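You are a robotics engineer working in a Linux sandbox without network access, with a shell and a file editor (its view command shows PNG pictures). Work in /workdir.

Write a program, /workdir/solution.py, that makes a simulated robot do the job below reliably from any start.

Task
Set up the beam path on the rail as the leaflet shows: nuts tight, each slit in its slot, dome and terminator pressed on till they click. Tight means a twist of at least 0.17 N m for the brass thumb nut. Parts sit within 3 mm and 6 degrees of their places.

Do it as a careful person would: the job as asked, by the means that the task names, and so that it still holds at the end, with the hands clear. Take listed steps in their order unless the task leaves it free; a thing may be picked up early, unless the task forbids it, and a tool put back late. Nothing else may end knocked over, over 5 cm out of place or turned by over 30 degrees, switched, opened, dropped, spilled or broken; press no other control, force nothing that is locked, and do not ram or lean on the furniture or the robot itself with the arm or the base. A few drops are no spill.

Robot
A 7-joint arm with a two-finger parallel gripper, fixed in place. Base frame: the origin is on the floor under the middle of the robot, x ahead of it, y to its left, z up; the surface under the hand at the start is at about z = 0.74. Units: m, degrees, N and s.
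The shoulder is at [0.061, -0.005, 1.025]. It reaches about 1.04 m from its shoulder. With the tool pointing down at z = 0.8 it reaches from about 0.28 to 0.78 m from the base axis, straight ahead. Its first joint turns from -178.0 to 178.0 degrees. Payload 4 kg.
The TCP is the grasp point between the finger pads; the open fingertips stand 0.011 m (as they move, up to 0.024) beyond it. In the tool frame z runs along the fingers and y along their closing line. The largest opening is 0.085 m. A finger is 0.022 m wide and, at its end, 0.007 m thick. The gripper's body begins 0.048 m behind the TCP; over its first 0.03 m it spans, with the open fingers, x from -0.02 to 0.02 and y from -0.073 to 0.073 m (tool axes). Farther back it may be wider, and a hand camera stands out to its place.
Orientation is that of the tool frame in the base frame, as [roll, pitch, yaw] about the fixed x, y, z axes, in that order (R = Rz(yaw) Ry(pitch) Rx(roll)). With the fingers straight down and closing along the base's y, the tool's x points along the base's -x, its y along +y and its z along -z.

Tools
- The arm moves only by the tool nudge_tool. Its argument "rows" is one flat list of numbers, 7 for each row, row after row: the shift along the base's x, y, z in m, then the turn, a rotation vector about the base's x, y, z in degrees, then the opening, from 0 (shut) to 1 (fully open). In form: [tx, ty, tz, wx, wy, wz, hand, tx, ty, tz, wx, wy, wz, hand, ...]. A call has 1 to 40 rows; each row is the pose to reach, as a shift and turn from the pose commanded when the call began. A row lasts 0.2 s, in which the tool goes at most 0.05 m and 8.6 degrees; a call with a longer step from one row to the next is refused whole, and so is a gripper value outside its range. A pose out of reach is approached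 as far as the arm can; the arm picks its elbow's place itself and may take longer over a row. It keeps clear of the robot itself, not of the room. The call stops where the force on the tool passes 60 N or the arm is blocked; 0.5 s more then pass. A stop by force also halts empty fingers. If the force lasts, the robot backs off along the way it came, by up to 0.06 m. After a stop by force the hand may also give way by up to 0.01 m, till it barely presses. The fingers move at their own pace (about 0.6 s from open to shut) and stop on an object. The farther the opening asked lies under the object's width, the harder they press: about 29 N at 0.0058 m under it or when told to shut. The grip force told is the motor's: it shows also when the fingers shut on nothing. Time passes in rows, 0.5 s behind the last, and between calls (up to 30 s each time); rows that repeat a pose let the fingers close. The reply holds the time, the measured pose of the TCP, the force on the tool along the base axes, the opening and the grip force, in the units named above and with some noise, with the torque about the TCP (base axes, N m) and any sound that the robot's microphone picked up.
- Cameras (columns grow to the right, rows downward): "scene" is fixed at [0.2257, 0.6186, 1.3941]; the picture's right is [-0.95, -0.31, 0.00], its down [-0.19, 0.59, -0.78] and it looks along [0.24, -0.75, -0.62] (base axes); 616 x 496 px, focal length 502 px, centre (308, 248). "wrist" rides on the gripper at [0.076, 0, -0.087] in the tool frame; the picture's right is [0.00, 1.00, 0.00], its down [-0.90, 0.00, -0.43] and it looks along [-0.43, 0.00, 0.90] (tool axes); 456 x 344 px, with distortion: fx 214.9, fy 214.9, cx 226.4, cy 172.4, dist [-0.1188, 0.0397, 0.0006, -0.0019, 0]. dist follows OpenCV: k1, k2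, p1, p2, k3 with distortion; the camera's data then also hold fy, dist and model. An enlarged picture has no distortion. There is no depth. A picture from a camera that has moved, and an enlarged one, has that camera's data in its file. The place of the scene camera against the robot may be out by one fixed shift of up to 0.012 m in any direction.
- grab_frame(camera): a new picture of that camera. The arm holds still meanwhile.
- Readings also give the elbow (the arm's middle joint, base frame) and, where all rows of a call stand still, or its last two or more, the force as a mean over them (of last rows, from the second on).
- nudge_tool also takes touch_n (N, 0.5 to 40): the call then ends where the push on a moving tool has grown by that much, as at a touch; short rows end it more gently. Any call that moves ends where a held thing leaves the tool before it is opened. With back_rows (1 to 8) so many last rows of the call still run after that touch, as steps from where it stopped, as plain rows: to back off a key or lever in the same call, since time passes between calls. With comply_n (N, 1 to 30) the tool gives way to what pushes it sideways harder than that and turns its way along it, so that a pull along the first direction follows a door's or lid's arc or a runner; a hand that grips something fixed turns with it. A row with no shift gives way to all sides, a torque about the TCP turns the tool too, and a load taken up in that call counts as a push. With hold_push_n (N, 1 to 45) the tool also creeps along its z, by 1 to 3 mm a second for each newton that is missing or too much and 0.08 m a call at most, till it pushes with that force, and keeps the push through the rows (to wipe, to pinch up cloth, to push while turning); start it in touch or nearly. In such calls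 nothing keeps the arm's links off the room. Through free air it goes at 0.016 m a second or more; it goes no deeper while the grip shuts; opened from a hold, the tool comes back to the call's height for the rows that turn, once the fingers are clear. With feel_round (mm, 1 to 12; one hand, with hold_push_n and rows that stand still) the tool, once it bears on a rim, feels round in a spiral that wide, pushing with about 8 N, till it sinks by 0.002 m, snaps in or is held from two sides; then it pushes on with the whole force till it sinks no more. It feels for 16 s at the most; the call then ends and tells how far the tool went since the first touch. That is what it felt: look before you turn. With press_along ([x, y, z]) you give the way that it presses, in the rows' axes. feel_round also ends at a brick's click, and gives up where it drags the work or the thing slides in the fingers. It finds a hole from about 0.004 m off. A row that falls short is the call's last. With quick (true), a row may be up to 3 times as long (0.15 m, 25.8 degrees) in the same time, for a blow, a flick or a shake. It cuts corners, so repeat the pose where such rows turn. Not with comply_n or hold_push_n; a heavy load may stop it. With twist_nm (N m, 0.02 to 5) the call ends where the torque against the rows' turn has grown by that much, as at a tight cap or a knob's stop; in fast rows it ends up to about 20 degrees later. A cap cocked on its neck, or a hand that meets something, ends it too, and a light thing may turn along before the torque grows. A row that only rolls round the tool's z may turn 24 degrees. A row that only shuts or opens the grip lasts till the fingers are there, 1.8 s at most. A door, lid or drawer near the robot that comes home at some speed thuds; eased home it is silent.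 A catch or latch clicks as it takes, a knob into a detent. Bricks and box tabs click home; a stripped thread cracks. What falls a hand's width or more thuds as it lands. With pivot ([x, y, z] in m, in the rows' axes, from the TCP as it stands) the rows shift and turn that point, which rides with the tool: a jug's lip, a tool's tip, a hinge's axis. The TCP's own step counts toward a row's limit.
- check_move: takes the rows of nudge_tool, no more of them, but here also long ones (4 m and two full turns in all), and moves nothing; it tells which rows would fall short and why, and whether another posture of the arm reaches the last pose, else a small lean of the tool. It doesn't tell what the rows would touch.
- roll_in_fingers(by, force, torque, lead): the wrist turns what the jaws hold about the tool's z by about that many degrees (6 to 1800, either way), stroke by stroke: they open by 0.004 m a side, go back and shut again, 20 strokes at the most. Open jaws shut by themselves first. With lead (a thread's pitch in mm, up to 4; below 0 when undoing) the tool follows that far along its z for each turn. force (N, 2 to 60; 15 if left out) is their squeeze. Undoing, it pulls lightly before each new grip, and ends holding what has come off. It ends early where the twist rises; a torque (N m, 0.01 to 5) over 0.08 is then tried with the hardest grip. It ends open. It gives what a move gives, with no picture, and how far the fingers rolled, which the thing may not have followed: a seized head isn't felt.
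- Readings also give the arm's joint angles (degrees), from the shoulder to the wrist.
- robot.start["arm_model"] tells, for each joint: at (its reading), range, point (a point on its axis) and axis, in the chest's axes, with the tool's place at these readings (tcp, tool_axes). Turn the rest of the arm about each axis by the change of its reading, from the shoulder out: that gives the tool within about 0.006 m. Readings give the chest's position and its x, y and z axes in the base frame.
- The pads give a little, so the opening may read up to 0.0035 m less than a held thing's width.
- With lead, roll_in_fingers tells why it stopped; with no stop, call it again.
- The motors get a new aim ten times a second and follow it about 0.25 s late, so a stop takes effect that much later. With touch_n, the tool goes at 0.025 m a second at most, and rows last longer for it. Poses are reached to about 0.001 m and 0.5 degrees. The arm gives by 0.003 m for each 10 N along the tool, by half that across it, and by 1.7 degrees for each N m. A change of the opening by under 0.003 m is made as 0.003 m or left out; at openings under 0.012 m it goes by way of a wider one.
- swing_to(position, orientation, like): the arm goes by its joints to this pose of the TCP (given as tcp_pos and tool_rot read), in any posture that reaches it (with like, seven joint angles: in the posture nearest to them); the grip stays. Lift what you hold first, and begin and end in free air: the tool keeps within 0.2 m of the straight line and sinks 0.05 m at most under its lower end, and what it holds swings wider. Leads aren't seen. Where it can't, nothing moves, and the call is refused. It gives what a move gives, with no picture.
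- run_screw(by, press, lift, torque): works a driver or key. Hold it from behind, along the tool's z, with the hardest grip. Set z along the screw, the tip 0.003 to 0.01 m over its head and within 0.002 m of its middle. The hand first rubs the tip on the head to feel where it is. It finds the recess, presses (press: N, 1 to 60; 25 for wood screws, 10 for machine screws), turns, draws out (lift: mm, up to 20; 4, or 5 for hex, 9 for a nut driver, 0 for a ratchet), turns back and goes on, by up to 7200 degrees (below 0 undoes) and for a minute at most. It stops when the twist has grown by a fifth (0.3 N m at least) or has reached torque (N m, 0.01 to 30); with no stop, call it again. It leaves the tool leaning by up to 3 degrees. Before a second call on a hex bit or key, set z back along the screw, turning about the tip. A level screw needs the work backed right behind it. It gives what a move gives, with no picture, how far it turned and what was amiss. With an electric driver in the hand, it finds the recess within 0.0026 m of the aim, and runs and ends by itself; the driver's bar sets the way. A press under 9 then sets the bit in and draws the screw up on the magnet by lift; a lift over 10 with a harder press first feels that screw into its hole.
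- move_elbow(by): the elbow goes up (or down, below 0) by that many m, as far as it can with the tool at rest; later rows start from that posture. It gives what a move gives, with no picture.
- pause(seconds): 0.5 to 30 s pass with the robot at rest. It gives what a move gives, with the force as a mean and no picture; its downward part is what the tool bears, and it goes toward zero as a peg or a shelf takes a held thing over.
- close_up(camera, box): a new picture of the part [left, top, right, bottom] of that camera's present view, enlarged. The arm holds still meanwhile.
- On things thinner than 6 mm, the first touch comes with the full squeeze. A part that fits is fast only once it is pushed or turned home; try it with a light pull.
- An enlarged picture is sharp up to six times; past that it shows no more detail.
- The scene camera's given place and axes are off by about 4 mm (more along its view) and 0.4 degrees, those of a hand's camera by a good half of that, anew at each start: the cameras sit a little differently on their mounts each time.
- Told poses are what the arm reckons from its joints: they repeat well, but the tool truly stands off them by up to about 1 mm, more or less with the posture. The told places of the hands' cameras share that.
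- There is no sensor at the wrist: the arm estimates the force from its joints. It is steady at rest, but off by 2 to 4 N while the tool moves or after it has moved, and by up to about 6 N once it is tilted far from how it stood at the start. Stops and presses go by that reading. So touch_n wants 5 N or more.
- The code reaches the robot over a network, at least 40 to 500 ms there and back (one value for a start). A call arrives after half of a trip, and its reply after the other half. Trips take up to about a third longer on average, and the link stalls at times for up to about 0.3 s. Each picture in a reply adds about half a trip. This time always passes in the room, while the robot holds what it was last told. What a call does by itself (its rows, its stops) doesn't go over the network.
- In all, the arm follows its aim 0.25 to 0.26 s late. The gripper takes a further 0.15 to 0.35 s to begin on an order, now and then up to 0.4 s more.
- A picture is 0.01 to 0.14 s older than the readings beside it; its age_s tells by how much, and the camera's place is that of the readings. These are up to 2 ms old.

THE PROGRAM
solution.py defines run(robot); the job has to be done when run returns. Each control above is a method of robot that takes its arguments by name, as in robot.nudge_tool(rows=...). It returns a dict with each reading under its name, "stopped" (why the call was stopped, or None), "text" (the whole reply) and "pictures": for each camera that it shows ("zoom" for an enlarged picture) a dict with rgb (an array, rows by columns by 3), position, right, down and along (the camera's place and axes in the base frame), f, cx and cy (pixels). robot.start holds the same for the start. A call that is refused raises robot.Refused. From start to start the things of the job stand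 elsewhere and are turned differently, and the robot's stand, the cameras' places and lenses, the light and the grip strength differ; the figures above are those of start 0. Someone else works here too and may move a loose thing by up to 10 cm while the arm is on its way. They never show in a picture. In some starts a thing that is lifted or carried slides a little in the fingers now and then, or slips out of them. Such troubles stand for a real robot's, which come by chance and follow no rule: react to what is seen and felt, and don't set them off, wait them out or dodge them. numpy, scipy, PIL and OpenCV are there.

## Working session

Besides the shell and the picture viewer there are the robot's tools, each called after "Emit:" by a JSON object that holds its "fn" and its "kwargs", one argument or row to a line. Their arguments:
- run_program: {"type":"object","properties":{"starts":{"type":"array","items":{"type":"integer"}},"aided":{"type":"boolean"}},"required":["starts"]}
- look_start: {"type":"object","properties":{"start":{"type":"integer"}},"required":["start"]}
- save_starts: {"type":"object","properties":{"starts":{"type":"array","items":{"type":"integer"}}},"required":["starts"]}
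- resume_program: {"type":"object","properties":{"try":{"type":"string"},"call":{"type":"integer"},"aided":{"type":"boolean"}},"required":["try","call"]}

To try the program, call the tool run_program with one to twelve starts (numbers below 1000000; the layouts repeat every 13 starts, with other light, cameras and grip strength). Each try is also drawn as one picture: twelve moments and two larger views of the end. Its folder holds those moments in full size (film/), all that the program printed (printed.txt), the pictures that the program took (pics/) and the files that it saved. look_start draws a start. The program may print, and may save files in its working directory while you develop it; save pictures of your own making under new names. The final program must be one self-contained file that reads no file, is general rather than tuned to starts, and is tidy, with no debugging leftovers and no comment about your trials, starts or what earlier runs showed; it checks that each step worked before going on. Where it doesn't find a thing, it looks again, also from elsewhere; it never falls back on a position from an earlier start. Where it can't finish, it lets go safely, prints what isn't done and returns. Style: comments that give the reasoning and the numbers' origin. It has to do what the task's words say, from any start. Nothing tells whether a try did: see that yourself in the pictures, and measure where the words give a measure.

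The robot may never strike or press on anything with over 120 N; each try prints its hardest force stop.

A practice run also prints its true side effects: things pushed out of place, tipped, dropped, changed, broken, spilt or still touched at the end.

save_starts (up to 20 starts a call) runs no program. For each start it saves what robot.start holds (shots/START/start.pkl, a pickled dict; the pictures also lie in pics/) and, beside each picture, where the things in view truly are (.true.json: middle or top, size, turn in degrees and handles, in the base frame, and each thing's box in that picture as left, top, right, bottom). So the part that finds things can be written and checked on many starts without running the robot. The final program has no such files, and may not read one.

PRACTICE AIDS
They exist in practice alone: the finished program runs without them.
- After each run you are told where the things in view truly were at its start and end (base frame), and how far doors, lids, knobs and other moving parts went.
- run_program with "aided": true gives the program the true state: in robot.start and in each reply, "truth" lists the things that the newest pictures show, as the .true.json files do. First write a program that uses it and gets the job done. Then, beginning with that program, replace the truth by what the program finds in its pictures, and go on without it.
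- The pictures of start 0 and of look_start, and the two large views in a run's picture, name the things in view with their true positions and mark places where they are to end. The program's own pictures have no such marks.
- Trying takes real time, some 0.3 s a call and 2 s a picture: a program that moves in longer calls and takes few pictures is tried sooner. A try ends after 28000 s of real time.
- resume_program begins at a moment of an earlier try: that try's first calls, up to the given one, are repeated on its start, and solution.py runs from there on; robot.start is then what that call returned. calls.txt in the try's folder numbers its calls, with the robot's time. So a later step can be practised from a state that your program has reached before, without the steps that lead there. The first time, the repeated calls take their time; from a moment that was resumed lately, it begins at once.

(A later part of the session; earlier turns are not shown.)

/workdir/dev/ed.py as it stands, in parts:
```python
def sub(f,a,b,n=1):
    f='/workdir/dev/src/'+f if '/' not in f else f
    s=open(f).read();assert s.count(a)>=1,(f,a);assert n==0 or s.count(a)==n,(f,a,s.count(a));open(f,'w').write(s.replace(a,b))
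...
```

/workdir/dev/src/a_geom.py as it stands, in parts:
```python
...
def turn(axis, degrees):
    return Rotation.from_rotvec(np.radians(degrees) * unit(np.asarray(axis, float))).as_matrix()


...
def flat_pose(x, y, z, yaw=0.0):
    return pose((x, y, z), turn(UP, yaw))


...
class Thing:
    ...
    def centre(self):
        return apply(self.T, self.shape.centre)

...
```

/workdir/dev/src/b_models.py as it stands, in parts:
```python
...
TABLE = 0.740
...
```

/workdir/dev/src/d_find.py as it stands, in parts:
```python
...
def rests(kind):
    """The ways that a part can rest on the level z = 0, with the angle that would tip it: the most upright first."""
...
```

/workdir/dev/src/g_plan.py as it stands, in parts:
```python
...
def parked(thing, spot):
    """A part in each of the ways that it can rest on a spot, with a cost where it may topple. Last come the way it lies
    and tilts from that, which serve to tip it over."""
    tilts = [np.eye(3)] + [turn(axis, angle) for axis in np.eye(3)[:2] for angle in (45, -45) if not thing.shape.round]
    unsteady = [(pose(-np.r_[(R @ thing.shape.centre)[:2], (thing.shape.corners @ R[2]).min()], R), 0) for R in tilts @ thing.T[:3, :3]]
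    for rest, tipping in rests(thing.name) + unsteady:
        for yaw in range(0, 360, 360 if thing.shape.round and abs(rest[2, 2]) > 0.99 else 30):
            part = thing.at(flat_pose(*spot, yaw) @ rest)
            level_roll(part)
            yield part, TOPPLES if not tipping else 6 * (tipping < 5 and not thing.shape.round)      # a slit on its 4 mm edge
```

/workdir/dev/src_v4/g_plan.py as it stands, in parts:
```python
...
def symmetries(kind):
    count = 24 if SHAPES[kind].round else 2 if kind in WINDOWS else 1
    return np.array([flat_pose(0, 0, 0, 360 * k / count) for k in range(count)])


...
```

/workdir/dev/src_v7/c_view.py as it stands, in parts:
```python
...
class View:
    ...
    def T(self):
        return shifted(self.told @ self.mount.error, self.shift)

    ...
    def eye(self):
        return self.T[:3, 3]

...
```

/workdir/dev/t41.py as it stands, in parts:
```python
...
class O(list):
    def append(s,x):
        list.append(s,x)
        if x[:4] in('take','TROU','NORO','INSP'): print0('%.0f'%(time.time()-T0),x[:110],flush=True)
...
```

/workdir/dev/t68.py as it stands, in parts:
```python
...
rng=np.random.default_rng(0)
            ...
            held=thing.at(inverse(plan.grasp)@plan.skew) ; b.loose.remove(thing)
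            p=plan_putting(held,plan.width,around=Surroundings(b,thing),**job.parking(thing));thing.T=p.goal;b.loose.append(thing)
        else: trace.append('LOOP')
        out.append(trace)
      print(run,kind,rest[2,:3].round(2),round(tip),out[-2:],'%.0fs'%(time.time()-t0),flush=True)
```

```bash
cd /workdir && export OMP_NUM_THREADS=1 OPENBLAS_NUM_THREADS=1 && cat > /tmp/e1.py <<'E'
exec(open('/workdir/dev/ed.py').read())
sub('g_plan.py','''    tilts = [np.eye(3)] + [turn(axis, angle) for axis in np.eye(3)[:2] for angle in (45, -45) if not thing.shape.round]
''','''    tilts = [turn(axis, angle) for axis in np.eye(3)[:2] for angle in (45, -45)]
    tilts = [np.eye(3)] + ([turn(thing.T[:3, 1], 75)] if thing.shape.round else tilts)      # a nut on its head tips at 64 degrees
''')
E
python3 /tmp/e1.py; cat > /tmp/p.py <<'E'
s=open('/workdir/dev/t68.py').read()
s=s.replace("thing.T=p.goal;b.loose.append(thing)","""thing.T=p.goal
            # let it fall into the nearest rest that lies downhill
            r=max(rests(kind),key=lambda r:((r[0]@symmetries(kind))[:,2,:3]@thing.T[2,:3]).max());c=((r[0]@symmetries(kind))[:,2,:3]@thing.T[2,:3]).max()
            if c<.97:
                r=max(rests(kind),key=lambda r:((r[0]@symmetries(kind))[:,2,:3]@thing.T[2,:3]).max()+(r[1]>50)*.5*(not thing.shape.round));trace.append('tip%d'%np.degrees(np.arccos(c)))
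                thing.T=flat_pose(*thing.centre[:2],TABLE,rng.uniform(0,360))@r[0]
            elif c<.999: trace.append('off%d'%np.degrees(np.arccos(c)));thing.T=flat_pose(*thing.centre[:2],TABLE,rng.uniform(0,360))@r[0]
            b.loose.append(thing)""")
open('/workdir/dev/t68.py','w').write(s)
E
python3 /tmp/p.py; (FROM=1 timeout 560 python3 dev/t68.py 023_start10 nut,orange > /tmp/a.txt 2>&1 &  FROM=1 timeout 560 python3 dev/t68.py 023_start10 red,screen > /tmp/b.txt 2>&1; wait); cat /tmp/a.txt /tmp/b.txt
```

```text
023_start10 nut [0.71 0.07 0.71] 4 [[6.3, 2.3], [7.0, 2.6]] 3s
023_start10 nut [1.  0.1 0. ] 6 [[10.0, 'off3', 7.0, 2.5], [8.8, 'off3', 4.7]] 3s
023_start10 nut [-0. -0. -1.] 64 [[30.9, 34.6, 'off5', 10.0, 'off3', 6.9, 2.5], [30.9, 34.1, 'off5', 8.7, 'off3', 5.1]] 6s
023_start10 orange [-0.    1.    0.01] 25 [[5.9, 1.1], [8.1, 1.2]] 10s
023_start10 orange [1. 0. 0.] 62 [[9.3], [8.7, 7.1]] 10s
023_start10 orange [-0. -0. -1.] 16 [[28.0, 'tip44', 29.1, 25.1, 'tip44', 9.6, 7.1], [12.9, 7.1]] 11s
023_start10 red [1.   0.   0.08] 57 [[10.1], [12.4, 9.0]] 8s
023_start10 red [-0.    1.    0.01] 11 [[14.6, 1.6], [14.8, 1.7]] 8s
023_start10 red [-0. -0. -1.] 10 [[28.4, 'tip44', 9.5], [18.9, 8.9]] 10s
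023_start10 screen [-0. -1.  0.] 14 [[27.5, 'tip44', 36.8, 29.3, 'tip44', 15.6, 4.3], [26.9, 'tip44', 15.6, 4.3]] 23s
023_start10 screen [1.   0.06 0.  ] 59 [[17.4, 3.9], [16.3, 2.7]] 11s
023_start10 screen [-1.    0.06  0.  ] 59 [[19.6, 4.3], [17.0, 4.3]] 11s
023_start10 screen [-0.    0.02 -1.  ] 11 [[29.6, 'tip44', 15.7, 4.1], [29.3, 'tip44', 17.2, 4.3]] 23s
```

```bash
cd /workdir && cp -r dev/src dev/src_v8 && cat dev/drops.py dev/quick.py dev/full.py dev/build.py dev/dry.py && sed -n 1,40p dev/t32.py
```

```text
import random as _random
_DROP = dict(rng=None, done=set(), seat=None, p=0.5)
_move0, _fill0 = Arm.move, Job.fill
def _move(self, *legs):
    rng = _DROP['rng'] = _DROP['rng'] or _random.Random(float(self.robot.start['pictures']['wrist']['f']))
    poses = [T for p in legs for T in p + p[-1:]][:-1]
    if self.held and len(poses) > 12 and _DROP['seat'] not in _DROP['done']:
        _DROP['done'].add(_DROP['seat'])
        if rng.random() < _DROP['p']:
            k = rng.randrange(3, len(poses) - 3)
            log('INJECT', self.held.name, (poses[k] @ self.held.T)[:3, 3])
            self.follow(poses[:k + 3], [0] * (k - 1) + [self.grip + 15] * 4)
            self.fingers(0)
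            raise Trouble('inject: still held')
    _move0(self, *legs)
def _fill(self, seat):
    _DROP['seat'] = self.seats.index(seat)
    try: _fill0(self, seat)
    except Stuck as e:
        log('STUCK', e); print('STUCK', e)
        if seat.kind in STATIONS: raise
def _do(self):
    self.bench.survey()
    for seat in self.seats: self.fill(seat)
Arm.move, Job.fill, Job.do = _move, _fill, _do
print0 = print
def print(*a, **k):
    if not str(a[0]).startswith(('Trying', 'Not done')) or k: print0(*a, **k)
def _quick_screw(self, seat):
    arm = self.arm; start = arm.aim; nut = self.release()
    arm.follow([start @ flat_pose(0, 0, 0, 7)]); arm.fingers(32); arm.withdraw(0.05 * UP)
    seat.T = pose((0, STUD_Y * MM, (FOOT + 6.3) * MM))
    return nut, True
Job.screw_down = _quick_screw
_run = run
def run(robot):
    import resource
    try: _run(Recorder(robot))
    except Exception:
        import traceback; log('CRASH', traceback.format_exc()); raise
    log('END', resource.getrusage(resource.RUSAGE_SELF).ru_maxrss // 1024, 'MB', round(_time.process_time()), 's cpu')
# usage: build.py final | build.py dev [extra.py ...]   -> /workdir/solution.py
import sys,glob,re
src=[open(f).read().strip('\n') for f in sorted(glob.glob('/workdir/dev/src/*.py'))]
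s='\n\n\n'.join(src)+'\n'
if sys.argv[1]=='final':
    s=''.join(l for l in s.splitlines(True) if not l.rstrip().endswith('# dev'))
else:
    s+='\n\n'+open('/workdir/dev/dev.py').read()+''.join('\n'+open(f).read() for f in sys.argv[2:])
compile(s,'solution.py','exec');open('/workdir/solution.py','w').write(s);print(len(s.splitlines()),'lines')
# dry run of the planning on a perfect robot
__name__='x';exec(open('/workdir/dev/t33.py').read())
import types
snap=keep=save_state=lambda *a:None
OUT=[];log=lambda *a:OUT.append(' '.join(('%.3g'%x if isinstance(x,float) else str(x)) for x in a))
def layout(L):
    ns=[m for m in BENCH if m[:3]=='L%02d'%L];_,V,W,fx=load_bench(ns[-1]);s=stock(ns[-1])
    if not W:
        for k,c,yaw,tilt in truth(L):
            if k in LARGE: s.append(Thing(k,SHAPES[k],flat_pose(*c,yaw)@pose(-SHAPES[k].centre)));s[-1].likeness=.6
        fx[3].T=fx[1].T@flat_pose(.28,.28,0,0)
    return fx,s
class Fake:
    class Refused(Exception): pass
    def __init__(s,L): s.start=pickle.load(open(f'/workdir/shots/{L}/start.pkl','rb'))
def dry(L,verbose=False):
    job=Job(Fake(L));b=job.bench;arm=job.arm;fx,b.loose=layout(L);b.rail,b.tray,b.mat=fx[:3];b.furniture=fx[3:]
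    g=np.array([apply(b.tray.T,(x,y,0)) for x in np.arange(-.16,.3,.018) for y in np.arange(-.25,1,.018)]);d=np.min([t.distance(g+.004*UP) for t in b.room().things],0)
    q=b.tray.local(g);b.bare_table=np.c_[g,np.minimum.reduce([d,q[:,0]+.16,.3-q[:,0],q[:,1]+.25,1-q[:,1]])]
    S=dict(rows=0,route=0.,low=1.,legs=0)
    def follow(poses,openings=None,**o):
        arm.tool=arm.aim=poses[-1];arm.opening=max(arm.asked,arm.grip if arm.held else 0);arm.joints=posture(arm.tool)[0];S['rows']+=len(poses);hit='touch_n' in o and sys._getframe(2).f_code.co_name=='lowered';return hit
    arm.follow=follow;arm.start_afresh=lambda:(OUT.append('NORO afresh'),follow([lookout(np.clip(heading(arm.tool[:3,3]),-60,60))]));arm.tool=arm.aim=lookout(0);arm.joints=posture(arm.tool)[0];arm.raise_elbow=lambda:None;job.eyes.close=lambda *a:None;b.confirm=lambda *a:True;b.refit_rail=lambda *a:True;job.fit_held=lambda:1.
    b.inspect=lambda *a,**k:OUT.append('INSPECT');job.look_at_seat=lambda seat,w:job.nearest_pose(seat,arm.load.T)
    g0=job.grasp
    def grasp(thing,plan):
        def fingers(o): arm.asked=o;arm.opening=max(o,plan.width)
        arm.fingers=fingers;g0(thing,plan)
    job.grasp=grasp;job.press_held=lambda seat:True
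    def screw(seat):
        nut=job.release();nut.T=job.nearest_pose(seat,nut.T);arm.fingers(32);arm.withdraw(.05*UP);return nut,True
    job.screw_down=screw
    global route
    def timed(*a):
        t=time.time();r=route0(*a);S['route']=max(S['route'],time.time()-t)
        if r is None: OUT.append('NOROUTE margin %g'%a[-1])
        else:
            S['legs']=max(S['legs'],len(r))
            for x,y,_ in r:
                if np.linalg.norm((x-y)[:2,3])>.06:
                    S['low']=min(S['low'],*[apply(t.T,t.shape.corners)[:,2].min()-TABLE for T in(x,y) for t in [hand_at(T,a[2])]+([a[3].at(T@a[3].T)] if a[3] else [])])
        return r
    route=timed;t0=time.time();OUT.clear()
    try:
        for seat in job.seats: job.fill(seat)
    except Stuck as e: OUT.append('STUCK '+str(e))
    takes=[o.split() for o in OUT if o.startswith('take')]
    print(L,'%.0fs'%(time.time()-t0),S,'takes',len(takes),[f'{t[1]}:{t[3]}/{t[9]}' for t in takes if float(t[3])>5 or sum(u[1]==t[1] for u in takes)>{**LARGE,**SMALL}[t[1]]],[o for o in OUT if o[:4] in('TROU','STUC','NORO','INSP')][:6],flush=True)
    if verbose: print("\n".join(OUT))
    return job
route0=route
print0=print;print=lambda *a,**k:None if str(a[0]).startswith("Trying") else print0(*a,**k)
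if sys.argv[0].endswith("dry.py"):
  for L in sys.argv[1].split(','): dry(int(L),len(sys.argv)>2)
# take_stock on the bench sets
exec(open('/workdir/dev/off.py').read())
import types
part=int(sys.argv[1]);_LOG['dir']=f'/tmp/off/p{part}';os.makedirs(_LOG['dir'],exist_ok=True);open(_LOG['dir']+'/log.txt','w')
snap=lambda *a:None
def stub(fx):
    b=Bench.__new__(Bench);b.arm=types.SimpleNamespace(held=None);b.rail,b.tray,b.mat=fx[:3];b.furniture=[];b.loose=[];b.mounted=[];b.last_seen={};b.phantoms=[];b.failed_grasps=[];b.unsought=set();return b
for name in ([n for n in BENCH if any(a in n for a in sys.argv[2:])] if sys.argv[2:] else BENCH[part::2]):
    L,V,W,fx=load_bench(name);b=stub(fx);t0=time.time();log(name)
    if not name[4:7] in('005','006'): b.furniture=fx[3:]
    if W: b.take_stock(W,b.mat.centre,.22,LARGE)
    t1=time.time();b.take_stock(V,b.tray.centre,.27,SMALL)
    msg=[]
    for k,c,yaw,tilt in truth(L):
        if k=='rail' or (k in LARGE and not W): continue
        ts=sorted((t for t in b.loose if t.name==k),key=lambda t:np.linalg.norm(t.centre-c))
        if not ts: continue
        d=np.linalg.norm(ts[0].centre-c)/MM;dt=abs(angle_between(ts[0].T[:3,2],UP)-tilt)
        if d>2.2 or dt>5: msg.append('BAD %s d%.1f dt%.0f like %.2f'%(k,d,dt,ts[0].likeness))
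    print(name,'%.0f+%.0fs'%(t1-t0,time.time()-t1),'missing',[k for k in {**(LARGE if W else {}),**SMALL} if b.missing(k)],'low',[(t.name,round(t.likeness,2)) for t in b.loose if t.likeness<SURE+.03],msg,flush=True)
    pickle.dump([(t.name,t.T,t.likeness) for t in b.loose],open(f'/tmp/off/stock_{name}.pkl','wb'))
```

```bash
cd /workdir && cat dev/src/d_find.py
```

```text
# ------------------------------------------------------------------ finding the small parts

# The colour that gives each kind of part away; the slits are named after theirs.
MARK = {"nut": "brass", "powder": "pink", "dome": "amber", "terminator": "dark"}


def level_picture(view, image, xs, ys, z):
    """An image of the view, redrawn as a map of the level z (rows along y, columns along x)."""
    T = view.T
    K = np.array([[view.f, 0, view.c[0]], [0, view.f, view.c[1]], [0, 0, 1]])
    grid = np.c_[[xs[1] - xs[0], 0, 0], [0, ys[1] - ys[0], 0], np.array([xs[0], ys[0], z]) - T[:3, 3]]
    H = K @ T[:3, :3].T @ grid
    level = cv2.warpPerspective(image, H, (len(xs), len(ys)), flags=cv2.INTER_LINEAR | cv2.WARP_INVERSE_MAP)
    level[H[2, 0] * np.arange(len(xs)) + H[2, 1] * np.arange(len(ys))[:, None] + H[2, 2] < 0.02] = 0
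    return level


def by_station(views):
    groups = {}
    for view in views:
        groups.setdefault(id(view.shift), []).append(view)
    return list(groups.values())


class Votes:
    """A grid of points over the table, each with how well the stations agree on its colour."""

    def __init__(self, views, low, high, step=2.5 * MM):
        self.stations, self.step = by_station(views), step
        self.xs, self.ys = (np.arange(low[i], high[i], step) for i in (0, 1))
        self.zs = np.arange(low[2], high[2], 2 * step)
        self.points = np.stack(np.meshgrid(self.zs, self.ys, self.xs, indexing="ij")[::-1], -1)
        self.seen_by = self._sum("clear")

    def _sum(self, colour):
        return np.array([sum(np.max([level_picture(v, v.colour(colour), self.xs, self.ys, z) for v in group], 0)
                             for group in self.stations) for z in self.zs])

    def peaks(self, colour, known):
        """The separate spots of a colour that lie in none of the known things, the best first."""
        # Squaring favours what all stations agree on over the streak that one leaves along its rays.
        votes = (self._sum(colour) / np.maximum(self.seen_by, 2)) ** 2
        for thing in known:
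            near = (votes > 0.02) & (np.linalg.norm(self.points - thing.centre, axis=-1) < thing.shape.radius + 0.004)
            votes[near] *= thing.distance(self.points[near]) > 1.5 * MM
        blobs = ndimage.gaussian_filter(votes, (0.8, 1.6, 1.6), mode="constant")
        if colour in ("dark", "white"):     # the floor and the leaflet have these too, but in sheets
            blobs -= 1.2 * ndimage.gaussian_filter(votes, (0.8, 6, 6), mode="nearest")
        while blobs.max() > 0.04:
            spot = self.points.reshape(-1, 3)[blobs.argmax()]
            near = np.nonzero(np.linalg.norm(self.points - spot, axis=-1) < 0.025)
            points = self.points[near]
            blobs[near] *= np.linalg.norm(points - spot, axis=1) > 0.017
            for _ in range(3):
                spot = np.average(points, 0, votes[near] * (np.linalg.norm(points - spot, axis=1) < 0.014) + 1e-9)
            yield spot


def directions(count):
    """Evenly spread unit vectors, from straight up to straight down."""
    z = np.linspace(1, -1, count)
    a = np.arange(count) * np.pi * (3 - 5 ** 0.5)
    return np.c_[np.sqrt(1 - z * z) * np.cos(a), np.sqrt(1 - z * z) * np.sin(a), z]


@functools.cache
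def symmetries(kind):
    """The turns after which a part looks, and fits, the same."""
    count = 24 if SHAPES[kind].round else 2 if kind in WINDOWS else 1
    return np.array([flat_pose(0, 0, 0, 360 * k / count) for k in range(count)])


@functools.cache
def attitudes(kind):
    """All the ways that a part may lie, some 15 degrees apart."""
    rolls = [turn(UP, a) for a in range(0, 360 // len(symmetries(kind)), 15)]
    return np.array([rotation_between(UP, d) @ roll for d in directions(180) for roll in rolls])


def closest_views(views, point, radius):
    """From each station the picture that shows the most round a point; the sharper one if several do."""
    best = []
    for group in by_station(views):
        def merit(view):
            room = np.minimum(view.project(point), view.size - view.project(point)).min() * view.pixel_size(point)
            return min(room, radius) - view.pixel_size(point)
        view = max(group, key=merit)
        if view.inside(view.project(point)):
            best.append(view)
    return best


def shares_shown(thing, views):
    """For each station, the most of a thing that lies in one picture, clear of the hand."""
    corners = apply(thing.T, thing.shape.corners)
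    return np.array([max(np.mean(v.inside(v.project(corners), 0) & v.clear[v.cells(v.project(corners))]) for v in group)
                     for group in by_station(views)])


def colour_match(thing, views, others):
    """How well the colours of a thing's surface show in the pictures."""
    shape, got, asked = thing.shape, 0.0, 1e-6
    for colour in set(shape.skin_colours):
        index = np.flatnonzero(shape.skin_colours == colour)
        stride = 1 + len(index) // 80
        points, normals = apply(thing.T, shape.skin[index[::stride]]), shape.skin_normals[index[::stride]] @ thing.T[:3, :3].T
        for view in views:
            pixels = view.project(points)
            weight = np.maximum(np.sum(normals * unit(view.eye - points), 1), 0) * stride * (0.15 if colour == "grey" else 1)
            weight *= view.clear[view.cells(pixels)] & view.inside(pixels, 0) & ~hidden_by(others, points, view.eye, 0.5 * MM)
            got, asked = got + weight @ view.colour_map(colour)[view.cells(pixels)] / 255, asked + weight.sum()
    return got / asked


def clearance(shape, poses, others):
    """How far (m) each pose stays off the table and other things; below 0, how deep it lies in them."""
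    points = apply_each(poses, shape.feelers).reshape(-1, 3)
    gaps = [points[:, 2] - TABLE] + [other.shape.gaps(other.local(points), 5 * MM) for other in others]
    return np.min(gaps, 0).reshape(len(poses), -1).min(1)


def neighbours_of(thing, others):
    return [o for o in others if o is not thing and o.distance(thing.centre[None])[0] < thing.shape.radius + 0.06]


def likeness(thing, views, others):
    """0 to 1: how well edges and colours together bear a pose out."""
    others = neighbours_of(thing, others)
    support, length = edge_support(thing, views, others, 0.45 * MM)
    # A large part could swallow a small one without any of its own feelers meeting it.
    sunk = min([0, clearance(thing.shape, thing.T[None], others)[0]]
               + [thing.shape.gaps(thing.local(apply(o.T, o.shape.feelers)), 0).min() + MM for o in others if o.shape.radius < 0.1])
    usual = {"screen": 0.75, "detector": 0.87}.get(thing.name, 1)       # dark, rounded edges show less well than the others'
    return float(support / usual * colour_match(thing, views, others) * length / (length + 30) * np.exp(-(sunk / 0.005) ** 2))


def drawn(weights, count):
    """Indices of so many samples, drawn evenly by their weights, and the weight that each stands for."""
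    total = np.cumsum(weights)
    return np.searchsorted(total, (np.arange(count) + 0.5) / count * total[-1]), total[-1] / count


ASPECTS = directions(300)


@functools.cache
def aspects(shape):
    """What shows from each of the ASPECTS: edge samples and their length (mm), surface samples and their area."""
    rows = []
    for way in ASPECTS:
        eye = shape.centre + 0.25 * way
        edges, _ = shape.visible_edges(eye)
        points, across = shape.points[edges] / MM, np.cross(shape.tangents[edges], way)
        length, across = shape.length[edges] * np.linalg.norm(across, axis=1) + 1e-6, unit(across)
        # Edges that fall together in the picture share the credit for the one line that shows there.
        aside, along = (points @ axes.T - np.sum(points * axes, 1) for axes in (across, np.cross(across, way)))
        crowd = np.sum(np.exp(-aside ** 2 / 1.5) * np.maximum(1 - np.abs(along) / length, 0) * (across @ across.T) ** 8, 1)
        some, length = drawn(length / np.maximum(crowd, 1), 72)
        rows.append((edges[some], length, *drawn(np.maximum(shape.skin_normals @ way, 0) * shape.skin_areas * ~shape.hides(shape.skin, eye), 48)))
    return [np.array(column) for column in zip(*rows)]


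class Sight:
    """One view's say on many poses of a shape round a spot, with the known things in the way."""

    def __init__(self, shape, view, spot, others):
        self.shape, self.view, self.scale = shape, view, view.pixel_size(spot)
        colours, self.colour_of = np.unique(shape.skin_colours, return_inverse=True)
        self.colour_maps, self.plain = np.array([view.colour_map(colour) for colour in colours]), np.isin(shape.skin_colours, ("grey", "bright"))
        self.depth, step = np.full(view.clear.shape, 9.0, np.float32), math.ceil(MM / self.scale)
        low, high = (np.clip(view.project(spot) + side * 1.8 * shape.radius / self.scale, 0, view.size).astype(int) for side in (-1, 1))
        pixels = np.stack(np.meshgrid(*(np.arange(a, b, step) + (step - 1) / 2 for a, b in zip(low, high))), -1)
        rays, part = view.rays(pixels.reshape(-1, 2)), self.depth[low[1]:high[1], low[0]:high[0]]
        for other in others:
            depth = (other.cast(view.eye, rays) * (rays @ view.T[:3, 2]) + 2 * MM).reshape(pixels.shape[:2])
            np.minimum(part, depth.repeat(step, 0).repeat(step, 1)[:part.shape[0], :part.shape[1]], out=part)
        self.depth *= cv2.erode(np.uint8(view.clear), np.ones((5, 5), np.uint8), borderValue=0)

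    def _looked_up(self, points):
        cells = self.view.cells(points[..., :2] / points[..., 2:] * self.view.f + self.view.c)
        return cells, points[..., 2] < self.depth[cells]

    def merit(self, poses, blur):
        """The mm of edge that show, less a toll on all that should; 3 mm² of the right colour count as one more."""
        shape, poses = self.shape, inverse(self.view.T) @ poses
        nearest = np.argmin((apply_each(poses, shape.centre[None]) @ poses[:, :3, :3])[:, 0] @ ASPECTS.T, 1)
        edges, length, skin, area = (column[nearest] for column in aspects(shape))
        points, tangents = apply_each(poses, shape.points[edges]), shape.tangents[edges] @ poses[:, :3, :3].transpose(0, 2, 1)
        cells, shown = self._looked_up(points)
        ways = way_of(tangents[..., :2] - points[..., :2] * tangents[..., 2:] / points[..., 2:])
        merit = length * np.sum(shown * (self.view.edge_maps(blur * MM / self.scale)[(ways, *cells)] / 100 - 0.15), 1)
        cells, shown = self._looked_up(apply_each(poses, shape.skin[skin]))
        fits = self.colour_maps[(self.colour_of[skin], *cells)] / 255
        fits = np.where(self.plain[skin], (fits - 1) / 2, fits - 0.5)       # grey is everywhere, so it earns nothing
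        return merit + 0.3 * area * np.sum(shown * fits, 1) * (not self.plain.all())     # bare metal has only its edges to go by


def mark_of(kind):
    """The middle of a part's telling colour."""
    return SHAPES[kind].skin[SHAPES[kind].skin_colours == MARK.get(kind, kind)].mean(0)


def distinct(poses, scores, kind, most, degrees):
    """The best of the poses that differ by some degrees, or by as much in their place."""
    kept, least, shape = [], math.cos(math.radians(degrees)), SHAPES[kind]
    middles = apply_each(poses, shape.centre[None])[:, 0]
    for k in np.argsort(-scores):
        same = (poses[kept, :3, 2] @ poses[k, :3, 2] > least) & ((poses[kept, :3, 0] @ (poses[k] @ symmetries(kind))[:, :3, 0].T).max(1) > least)
        if not (same & (np.linalg.norm(middles[kept] - middles[k], axis=1) < math.radians(degrees) * shape.radius)).any():
            kept.append(k)
            if len(kept) == most:
                break
    return poses[kept]


def best_pose(kind, spot, views, others, guesses=(), vague=False):
    """The part whose telling colour lies at a spot, or whose middle lies vaguely there, in its likeliest pose."""
    shape = SHAPES[kind]
    mark, views = shape.centre if vague else mark_of(kind), closest_views(views, spot, max(shape.radius, 0.03))
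    others = [o for o in others if o.distance(spot[None])[0] < shape.radius + 0.055]
    sights = [Sight(shape, view, spot, others) for view in views]
    resting = np.array([flat_pose(0, 0, TABLE, yaw) @ rest for rest, _ in rests(kind) for yaw in range(0, 360, 10)])
    ups = (resting[::36, None] @ symmetries(kind))[..., 2, :3].reshape(-1, 3)        # which way is up in a part that rests

    def merit(poses, blur):
        """Beside what the pictures say: a part neither sinks into things nor floats, and mostly lies on one of its faces."""
        if len(poses) > 4000:
            return np.r_[merit(poses[:4000], blur), merit(poses[4000:], blur)]
        gap, up = clearance(shape, poses, others) / MM, poses[:, 2, :3]
        tipped = np.degrees(np.abs(np.arcsin(up[:, 2:].clip(-1, 1)) - np.arcsin(ups[:, 2].clip(-1, 1))) if shape.round
                            else np.arccos((up @ ups.T).clip(-1, 1))).min(1)
        return (sum(sight.merit(poses, blur) for sight in sights) * 3 / max(len(sights), 1)
                - 12 / blur * np.maximum(-gap - 0.7, 0) - 6 * np.clip(gap - 1, 0, 4) + 15 / (1 + (tipped / 4) ** 2))

    # The spot's height is its least certain side, so resting poses are also tried on the table, behind it from each view.
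    R = np.concatenate([attitudes(kind), resting[:, :3, :3]])
    poses, marks = [pose(spot - R @ mark, R), np.reshape(guesses, (-1, 4, 4))], apply_each(resting, mark[None])[:, 0]
    for view in views:
        poses.append(pose(view.on_level(view.project(spot), marks[:, 2:]) - marks, np.tile(np.eye(3), (len(marks), 1, 1))) @ resting)
    poses, scatter = np.concatenate(poses), Tether(Thing(kind, shape, np.eye(4)), 1.5, min(6, 0.19 / shape.radius), pose(mark)).scatter
    if vague:
        rng, coarse = np.random.default_rng(0), max(shape.radius / 0.016, 1.6)
        poses = poses[rng.integers(len(poses), size=round(8e5 * shape.radius))]
        poses[:, :3, 3] += rng.normal(size=(len(poses), 3)) * 0.17 * shape.radius
        poses = distinct(poses, merit(poses, 1.5 * coarse), kind, 150, 12)
        poses, _ = climb(merit, poses, scatter, [(size * coarse, coarse) for size in (0.8, 0.6, 0.4, 0.4)])
    stages = (1, 1.6), (1, 1.6), (0.7, 1.6), (0.7, 0.8), (0.5, 0.8), (0.5, 0.8), (0.35, 0.8), (0.3, 0.5), (0.2, 0.5)
    poses, scores = climb(merit, distinct(poses, merit(poses, 2.5), kind, 20, 20), scatter, stages)
    found = [Thing(kind, shape, T) for T in distinct(poses, scores, kind, 4, 10)]
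    for thing in found:
        fit([Tether(thing, 1, 4)], views, (0.8, 0.5), others, most=200)
    thing = found[merit(np.array([thing.T for thing in found]), 0.5).argmax()]
    fit([Tether(thing, 1, 4)], views, (0.6, 0.4), others)
    thing.likeness = likeness(thing, views, others)
    return thing


# ------------------------------------------------------------------ finding what stands upright

class Maps:
    """The pictures redrawn as maps of levels over the table, in which templates are slid about."""

    def __init__(self, views, low, high, step):
        self.stations, self.step = by_station(views), step
        self.xs, self.ys = (np.arange(low[i], high[i], step) for i in (0, 1))
        self.smooth, self.maps = {}, {}
        self.ground = np.stack(np.broadcast_arrays(self.xs, self.ys[:, None], TABLE), -1)
        self.allowed = np.ones(self.ground.shape[:2], bool)         # where a thing may be

    def _drawn(self, group, image_of, z):
        """One station's pictures on one level, and where they show anything."""
        drawn, shown = 0, np.zeros((len(self.ys), len(self.xs)), np.float32)
        for view in sorted(group, key=lambda v: v.f):
            clear = level_picture(view, view.colour("clear"), self.xs, self.ys, z) > 0.99
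            level = level_picture(view, image_of(view), self.xs, self.ys, z)
            drawn, shown = np.where(clear.reshape(clear.shape + (1,) * (level.ndim - 2)), level, drawn), np.maximum(shown, clear)
        return drawn, cv2.erode(shown, np.ones((3, 3)))

    def _smooth(self, view):
        if view not in self.smooth:
            sigma = max(0.35 * self.step * view.f / (view.eye[2] - TABLE), 0.3)
            self.smooth[view] = cv2.GaussianBlur(view.rgb.astype(np.float32), (0, 0), sigma)
        return self.smooth[view]

    def _edges(self, level):
        strength, shares, _ = edge_ways(*(cv2.Sobel(level, cv2.CV_32F, *d, scale=0.125) for d in ((1, 0), (0, 1))))
        return saturate(strength / 1.5) * np.array(shares)

    def get(self, what, level):
        """The map (in percent) of a colour or of "edges" at a level (counted in steps); 20 where nothing is seen."""
        if (what, level) not in self.maps:
            total, count = 0.2 * 0.1, 0.1
            for group in self.stations:
                image_of = self._smooth if what == "edges" else lambda view: view.colour(what)
                drawn, shown = self._drawn(group, image_of, TABLE + level * self.step)
                total, count = total + shown * (self._edges(drawn) if what == "edges" else drawn), count + shown
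            self.maps[what, level] = np.uint8(100 * total / count + 0.5)
        return self.maps[what, level]

    def search(self, shape, z, others, facing):
        """The three best poses of a shape standing clear of others at height z, by its level edges and its top's colours.
        If it is known to be facing the robot, its x points away from there."""
        eye = shape.centre + [0, 0, 5.0]
        edges, _ = shape.visible_edges(eye)
        edges = edges[np.abs(shape.tangents[edges, 2]) < 0.9]
        rng = np.random.default_rng(0)
        edges = rng.choice(edges, min(110, len(edges)), False, shape.length[edges] / shape.length[edges].sum())
        top = np.flatnonzero((shape.skin_normals[:, 2] > 0.4) & ~shape.hides(shape.skin, eye))
        top = rng.choice(top, min(50, len(top)), False)
        points = np.vstack([shape.points[edges], shape.skin[top]])
        levels = np.round((points[:, 2] + z - TABLE) / self.step).astype(int)
        pad = int(np.abs(points).max() * 1.5 / self.step) + 2
        kinds = ["edges"] * len(edges) + list(shape.skin_colours[top])
        maps = {key: np.pad(m, [(0, 0)] * (m.ndim - 2) + [(pad, pad)] * 2, constant_values=20)
                for key in set(zip(kinds, levels)) for m in [self.get(*key)]}
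        rows, columns = len(self.ys), len(self.xs)
        best, best_yaw = np.zeros((rows, columns), np.float32), np.zeros((rows, columns))
        for yaw in np.linspace(0, 360, int(np.clip(4.5 * shape.radius / self.step, 60, 150)), endpoint=False):
            offsets = np.round(points @ turn(UP, yaw).T / self.step).astype(int) + pad
            ways = way_of(shape.tangents[edges] @ turn(UP, yaw).T)
            sums = np.zeros((2, rows, columns), np.uint16)
            for k, (i, j, _) in enumerate(offsets):
                layer = maps[kinds[k], levels[k]]
                sums[int(k >= len(edges))] += (layer[ways[k]] if k < len(edges) else layer)[j:j + rows, i:i + columns]
            score = sums[0] / np.float32(len(edges)) * (sums[1] / np.float32(len(top)) + 10)
            if facing:
                score *= np.abs(wrapped(np.degrees(np.arctan2(self.ys[:, None], self.xs)) - yaw)) < 75
            best_yaw[score > best] = yaw
            best = np.maximum(best, score)
        peaks = np.argwhere((best == cv2.dilate(best, np.ones((7, 7)))) & self.allowed)
        peaks = sorted(peaks, key=lambda peak: -best[tuple(peak)])[:40]
        poses = np.array([flat_pose(self.xs[i], self.ys[j], z, best_yaw[j, i]) for j, i in peaks])
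        return poses[clearance(shape, poses, others) > -2.2 * self.step][:3] if peaks else []


def find_upright(kind, maps, views, heights, others, tilt=0.01, rest=np.eye(4), model=None):
    """A thing at its likeliest places, the best first, standing (or lying as rest says) at one of these heights."""
    model = model or SHAPES[kind]
    shape, results = Shape.joined([(model, rest)]), []
    facing = kind in ("leaflet", "mat")     # their writing is meant to be read from the robot's side
    for z in heights:
        for T in maps.search(shape, z, others, facing):
            for flip in (0,) if model.round or facing else (0, 180):        # outlines are often alike after half a turn
                thing = Thing(kind, model, T @ pose(shape.centre) @ flat_pose(0, 0, 0, flip) @ pose(-shape.centre) @ rest)
                near = closest_views(views, thing.centre, shape.radius) or views
                fit([Tether(thing, (10, 10, tilt), (tilt, tilt, 5))], near, np.array([1.5, 1, 0.6, 0.4]) * maps.step / MM, others, most=250)
                thing.likeness = likeness(thing, near, others)
                results.append(thing)
    for thing in sorted(results, key=lambda thing: -thing.likeness)[:2]:        # a fit may have settled one edge off
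        near, give = closest_views(views, thing.centre, shape.radius) or views, 0.7 * maps.step / MM
        other = thing.at(thing.T)
        refit(Tether(other, (give, give, tilt), (tilt, tilt, 1)), near, others, 250, 0.6 * give)
        other.likeness = likeness(other, near, others)
        results.append(other)
    return sorted(results, key=lambda thing: -thing.likeness) or [Thing(kind, model, np.eye(4))]


def find_by_outline(kind, maps, views, others, hints, rating):
    """The best-rated part standing on the bench, a tray or the rail; or else fallen over there; or else leaning
    on something, near some hints or where it half fitted."""
    found, seeds, enough = [], [], 0.5 if kind in STATIONS or kind == "screen" else 0.6
    for rest in [np.eye(4)] + [rest for rest, _ in rests(kind) if rest[2, 2] < 0.99]:
        fits = find_upright(kind, maps, views, TABLE + np.array([8, 0, RAIL_HEIGHT]) * MM, others, 3, rest)
        thing = max(fits, key=rating)
        near = closest_views(views, thing.centre, thing.shape.radius) or views
        fit([Tether(thing, 2, 3)], near, (1.2, 0.8, 0.6, 0.45), others)
        thing.likeness = likeness(thing, near, others)
        log("    outline", kind, rest[2, :3], thing.likeness, rating(thing), thing.centre)  # dev
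        if rating(thing) > enough:
            return thing
        found += fits
    for spot in hints + [t.centre for t in sorted(filter(rating, found), key=rating, reverse=True)]:
        if len(seeds) < 4 + len(hints) and all(np.linalg.norm(spot - seed) > 0.35 * SHAPES[kind].radius for seed in seeds):
            seeds.append(spot)
            found.append(best_pose(kind, spot, views, others, vague=True))
            log("    leaning", kind, found[-1].likeness, rating(found[-1]), found[-1].centre, found[-1].T[2, :3])  # dev
            if rating(found[-1]) > enough:
                break
    return max(found, key=rating)


@functools.cache
def rests(kind):
    """The ways that a part can rest on the level z = 0, with the angle that would tip it: the most upright first."""
    shape, found = SHAPES[kind], {}
    weights = [ConvexHull(corners).volume for _, corners in shape.solids]
    middle = np.average([(corners.min(0) + corners.max(0)) / 2 for _, corners in shape.solids], 0, weights)
    for plane in np.unique(ConvexHull(shape.corners).equations.round(5), axis=0):
        R = rotation_between(plane[:3], -UP)
        corners = (shape.corners - middle) @ R.T
        height = -corners[:, 2].min()
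        face = corners[corners[:, 2] < 0.05 * MM - height, :2]
        margin = -ConvexHull(face, qhull_options="QJ").equations[:, 2].max() if len(face) > 2 else 0
        way = tuple(np.round([plane[2]] if shape.round else [plane[2], *np.abs(plane[:2])] if kind in WINDOWS else plane[:3], 1))
        if margin > 0.04 * height and way not in found:
            found[way] = pose(height * UP - R @ middle, R), np.degrees(np.arctan2(margin, height))
    return sorted(found.values(), key=lambda rest: -rest[0][2, 2])
```

```bash
cd /workdir && export OMP_NUM_THREADS=1 OPENBLAS_NUM_THREADS=1 && (python3 dev/t32.py 0 > /tmp/t32_0.txt 2>&1; python3 dev/dry.py 0,1,2,3,4,5,6 > /tmp/dry0.txt 2>&1) & cd /workdir && export OMP_NUM_THREADS=1 OPENBLAS_NUM_THREADS=1 && (python3 dev/t32.py 1 > /tmp/t32_1.txt 2>&1; python3 dev/dry.py 7,8,9,10,11,12 > /tmp/dry1.txt 2>&1); wait; cat /tmp/t32_?.txt /tmp/dry?.txt
```

```text
L00_005_start0 0+26s missing [] low [] []
Traceback (most recent call last):
  File "/workdir/dev/t32.py", line 11, in <module>
    if W: b.take_stock(W,b.mat.centre,.22,LARGE)
          ~~~~~~~~~~~~^^^^^^^^^^^^^^^^^^^^^^^^^^
  File "/workdir/dev/src/f_world.py", line 243, in take_stock
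    accept(candidates(kind), SURE + 0.05)
           ~~~~~~~~~~^^^^^^
  File "/workdir/dev/src/f_world.py", line 216, in candidates
    return by_outline(kind)
  File "/workdir/dev/src/f_world.py", line 212, in by_outline
    return [find_by_outline(kind, maps, views, self.things(), self.newly_covered(maps) if kind in LARGE else [], rating)]
                                                              ~~~~~~~~~~~~~~~~~~^^^^^^
  File "/workdir/dev/src/f_world.py", line 188, in newly_covered
    bare = self.bare_table[KDTree(self.bare_table[:, :2]).query(points[:, :2])[1], 3] > 0.01
           ^^^^^^^^^^^^^^^
AttributeError: 'Bench' object has no attribute 'bare_table'
Traceback (most recent call last):
  File "/workdir/dev/t32.py", line 11, in <module>
    if W: b.take_stock(W,b.mat.centre,.22,LARGE)
          ~~~~~~~~~~~~^^^^^^^^^^^^^^^^^^^^^^^^^^
  File "/workdir/dev/src/f_world.py", line 243, in take_stock
    accept(candidates(kind), SURE + 0.05)
           ~~~~~~~~~~^^^^^^
  File "/workdir/dev/src/f_world.py", line 216, in candidates
    return by_outline(kind)
  File "/workdir/dev/src/f_world.py", line 212, in by_outline
    return [find_by_outline(kind, maps, views, self.things(), self.newly_covered(maps) if kind in LARGE else [], rating)]
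                                                              ~~~~~~~~~~~~~~~~~~^^^^^^
  File "/workdir/dev/src/f_world.py", line 188, in newly_covered
    bare = self.bare_table[KDTree(self.bare_table[:, :2]).query(points[:, :2])[1], 3] > 0.01
           ^^^^^^^^^^^^^^^
AttributeError: 'Bench' object has no attribute 'bare_table'
0 51s {'rows': 2410, 'route': 0.09117007255554199, 'low': np.float64(0.08499999999999996), 'legs': 3} takes 21 ['red:12.1/15', 'red:8.58/45'] []
1 35s {'rows': 2690, 'route': 0.1233820915222168, 'low': np.float64(0.08484617612024992), 'legs': 4} takes 23 ['nut:2.29/2', 'nut:2.3/3', 'nut:2.73/14', 'nut:7.21/12', 'nut:2.29/0', 'orange:1.61/16', 'green:19.5/16', 'green:7.48/41', 'orange:9.93/1', 'orange:7.66/45', 'terminator:11.5/60'] []
2 5s {'rows': 2339, 'route': 0.0959625244140625, 'low': np.float64(0.08499999999999996), 'legs': 3} takes 20 ['terminator:5.76/45'] []
3 22s {'rows': 2629, 'route': 0.11659693717956543, 'low': np.float64(0.08499999999999985), 'legs': 3} takes 23 ['nut:2.29/1', 'nut:2.34/2', 'nut:5.53/17', 'nut:2.29/0', 'nut:7.01/17', 'nut:2.29/0', 'white:14.1/6', 'white:10.6/41', 'terminator:5.75/44'] []
4 37s {'rows': 2857, 'route': 0.10093879699707031, 'low': np.float64(0.08499999999999996), 'legs': 3} takes 24 ['nut:2.29/1', 'nut:6.03/54', 'nut:6.45/11', 'nut:2.29/0', 'nut:7.19/11', 'nut:2.29/0', 'orange:1.09/1', 'green:11.2/15', 'green:7.73/60', 'orange:8.53/11', 'orange:1.26/0', 'terminator:6.47/44'] []
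5 13s {'rows': 2466, 'route': 0.12910938262939453, 'low': np.float64(0.08499999999999996), 'legs': 3} takes 22 ['nut:2.29/2', 'nut:2.36/2', 'nut:2.63/10', 'nut:6/7', 'nut:2.3/0', 'terminator:15.8/33', 'terminator:7.32/30'] []
6 41s {'rows': 2817, 'route': 0.11598372459411621, 'low': np.float64(0.08386887584969727), 'legs': 3} takes 24 ['nut:2.29/1', 'nut:2.29/2', 'nut:2.35/1', 'nut:8.82/30', 'nut:4.72/45', 'dome:4.11/0', 'purple:19.6/15', 'purple:9.04/56', 'dome:2.06/0', 'terminator:11.9/15', 'terminator:6.69/45'] []
7 48s {'rows': 2561, 'route': 0.09040689468383789, 'low': np.float64(0.08499999999999996), 'legs': 3} takes 21 ['yellow:11.6/4', 'yellow:8.02/41', 'orange:8.41/60', 'terminator:7.82/46'] []
8 35s {'rows': 2823, 'route': 0.08314800262451172, 'low': np.float64(0.08499999999999996), 'legs': 3} takes 23 ['nut:5.32/53', 'orange:1.11/1', 'blue:5.21/29', 'green:18.4/35', 'green:7.43/41', 'orange:6.19/31', 'orange:1.26/0', 'terminator:11.9/1', 'terminator:6.53/45'] []
9 19s {'rows': 2611, 'route': 0.12360739707946777, 'low': np.float64(0.08499999999999996), 'legs': 3} takes 23 ['nut:2.29/2', 'nut:2.68/14', 'nut:8.53/18', 'nut:4.84/45', 'nut:8.24/9', 'nut:4.84/45', 'blue:12.5/8', 'blue:1.57/0', 'dome:8.22/30', 'terminator:10.7/30'] []
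10 29s {'rows': 2770, 'route': 0.7355029582977295, 'low': np.float64(0.08499999999999996), 'legs': 3} takes 23 ['nut:2.29/1', 'nut:2.89/1', 'nut:3.74/1', 'nut:8.28/13', 'nut:4.82/45', 'orange:1.09/1', 'green:11.7/5', 'green:8.32/41', 'orange:9.42/4', 'orange:7.07/45', 'terminator:9.38/60'] ['NOROUTE margin 0.015']
11 6s {'rows': 2310, 'route': 0.09496569633483887, 'low': np.float64(0.08499999999999996), 'legs': 3} takes 20 ['terminator:9.36/32'] []
12 45s {'rows': 2826, 'route': 0.09628701210021973, 'low': np.float64(0.08499999999999996), 'legs': 3} takes 24 ['nut:6.52/57', 'orange:1.09/0', 'red:12.5/5', 'red:9.08/41', 'purple:20/14', 'purple:8.77/41', 'orange:9.5/1', 'orange:7.26/45', 'terminator:11.6/1', 'terminator:7.6/45'] []
```

```bash
cd /workdir && sed -i 's/b.unsought=set();return b/b.unsought=set();b.newly_covered=lambda m:[];return b/' dev/t32.py && export OMP_NUM_THREADS=1 OPENBLAS_NUM_THREADS=1 && (timeout 570 python3 dev/t32.py 0 > /tmp/t32_0.txt 2>&1 & timeout 570 python3 dev/t32.py 1 > /tmp/t32_1.txt 2>&1; wait); cat /tmp/t32_?.txt; ls dev/bench | wc -l
```

```text
L00_005_start0 0+24s missing [] low [] []
L00_017_start39 9+15s missing [] low [] []
L01_016_start27 38+29s missing [] low [('detector', 0.45), ('terminator', 0.44)] []
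L02_016_start28 8+17s missing [] low [] []
L03_006_start3 0+14s missing [] low [] []
L03_017_start42 52+16s missing [] low [] []
L04_016_start30 41+45s missing [] low [('silver', 0.45), ('powder', 0.38), ('terminator', 0.43)] ['BAD powder d4.0 dt2 like 0.38']
L05_006_start5 0+13s missing [] low [] []
L06_017_start45 41+15s missing [] low [('stage', 0.38), ('screen', 0.4)] []
L08_006_start8 0+14s missing [] low [] []
L10_006_start10 0+14s missing [] low [] []
L12_006_start12 0+17s missing [] low [] []
L00_010_start0 30+25s missing [] low [('silver', 0.46)] ['BAD stage d2.3 dt0 like 0.61', 'BAD teal d2.3 dt1 like 0.55', 'BAD detector d2.2 dt0 like 0.53', 'BAD screen d2.4 dt1 like 0.58']
L01_005_start1 0+26s missing [] low [('terminator', 0.45)] []
L02_006_start2 0+13s missing [] low [('orange', 0.38)] []
L02_017_start41 9+14s missing [] low [] []
L03_016_start29 28+15s missing [] low [] ['BAD screen d2.2 dt1 like 0.49']
L04_006_start4 0+14s missing [] low [('powder', 0.38)] []
L04_017_start43 26+15s missing [] low [('powder', 0.38)] []
L06_006_start6 0+14s missing [] low [] []
L07_005_start7 0+13s missing [] low [('dome', 0.38)] []
L09_006_start9 0+14s missing [] low [] []
L11_006_start11 0+14s missing [] low [] []
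23
```

```bash
cd /workdir && python3 dev/build.py dev dev/quick.py dev/drops.py dev/full.py
```

```text
2695 lines
```

Emit:
{"fn": "run_program", "kwargs": {
  "starts": [8,9,11,12]
}}

```text
start 8: the simulator could not run this start; take another

start 9: the program ran to its end; ended at 1405 s after 507 calls; force stops 0; side effects: none; picture: runs/024_start9/film.png
truly, at the start (base frame, m): alignment rail middle [0.54, -0.17, 0.788], turned -90.0 degrees; silver slit holder middle [0.45, 0.221, 0.772], turned -93.0 degrees; sample stage middle [0.453, 0.118, 0.762], turned -93.0 degrees; teal slit holder middle [0.599, 0.213, 0.772], turned -93.0 degrees; strip detector middle [0.594, 0.109, 0.783], turned -93.0 degrees; brass scatter screen middle [0.539, 0.164, 0.774], turned -93.0 degrees; orange foil cassette middle [0.591, -0.524, 0.763], turned -5.0 degrees; red divergence slit middle [0.555, -0.475, 0.77], turned 0.0 degrees; yellow beam mask middle [0.533, -0.58, 0.774], turned -90.0 degrees; blue guard slit middle [0.521, -0.405, 0.766], turned -180.0 degrees; green receiving slit middle [0.367, -0.488, 0.771], turned -8.0 degrees; white beta filter middle [0.623, -0.482, 0.763], turned -99.0 degrees; purple attenuator middle [0.566, -0.414, 0.763], turned 83.0 degrees; orange foil cassette middle [0.477, -0.5, 0.774], turned -90.0 degrees; pink powder mount middle [0.359, -0.271, 0.747], turned 127.0 degrees; brass thumb nut middle [0.332, -0.468, 0.749], turned -137.0 degrees
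truly, at the end (base frame, m): 
STUCK the stage part on the rail could not be mounted
Stopped: the stage part on the rail could not be mounted.

start 11: the simulator could not run this start; take another

start 12: the simulator could not run this start; take another
```

```bash
cd /workdir && ls runs | tail -8; free -m; nproc; cat /sys/fs/cgroup/memory.max /sys/fs/cgroup/memory.peak /sys/fs/cgroup/memory.events 2>/dev/null; df -h /workdir /tmp | cat; for d in runs/024*; do echo $d; ls $d | wc -l; tail -3 $d/log.txt; done; ps aux --sort=-rss | head -8
```

```text
023_start10
023_start11
023_start8
023_start9
024_start11
024_start12
024_start8
024_start9
               total        used        free      shared  buff/cache   available
Mem:            3984         345        3669          13         185        3638
Swap:              0           0           0
2
Filesystem      Size  Used Avail Use% Mounted on
/dev/vda        252G  7.8G   74G  10% /
/dev/vda        252G  7.8G   74G  10% /
runs/024_start11
249
[708 1580s] found screen 0.849 [ 0.363 -0.119  0.743] tilt 89
[708 1580s] STATE screen
[708 1587s] take screen cost 49.8 lean in part 90 lean 26 tip [ 3.2 -6.5 25. ] 50 62
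runs/024_start12
240
[645 1585s]     sits? purple [-0.   0.1 -0. ] 0.806
[645 1585s] STATE orange
[645 1592s] take orange cost 9.34 lean in part 90 lean 1 tip [-3.5  0.  23. ] 30 42
runs/024_start8
215
[639 1587s] found blue 0.612 [ 0.766 -0.324  0.744] tilt 85
[639 1587s] TROUBLE there is no way to take the blue part
[639 1587s] STATE blue
runs/024_start9
150
[505 1390s] found stage 0.617 [ 0.397 -0.112  0.754] tilt 179
[505 1390s] STUCK the stage part on the rail could not be mounted
[507 1395s] END 742 MB 345 s cpu
USER       PID %CPU %MEM    VSZ   RSS TTY      STAT START   TIME COMMAND
root         1  0.2  0.3  66628 14804 ?        S<Ll 01:48   2:45 /process_api --firecracker-init --addr 0.0.0.0:2024 --max-ws-buffer-size 32768 --block-local-connections --log-vsock-port 5002 --control-vsock-port 5001 --listen-vsock-port 2024 --tcp-readiness-only --auth-required
agent    11608  0.0  0.1   7112  4216 ?        R    19:40   0:00 ps aux --sort=-rss
agent      451  0.0  0.0   6164  3712 ?        Ss   01:48   0:00 bash /dev/fd/3
agent    11585  0.0  0.0   6164  3320 ?        S    19:40   0:00 bash /dev/fd/3
agent    11609  0.0  0.0   7696  3260 ?        S    19:40   0:00 head -8
agent    11586  0.0  0.0   5904  3088 ?        S    19:40   0:00 bash /dev/fd/3
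```

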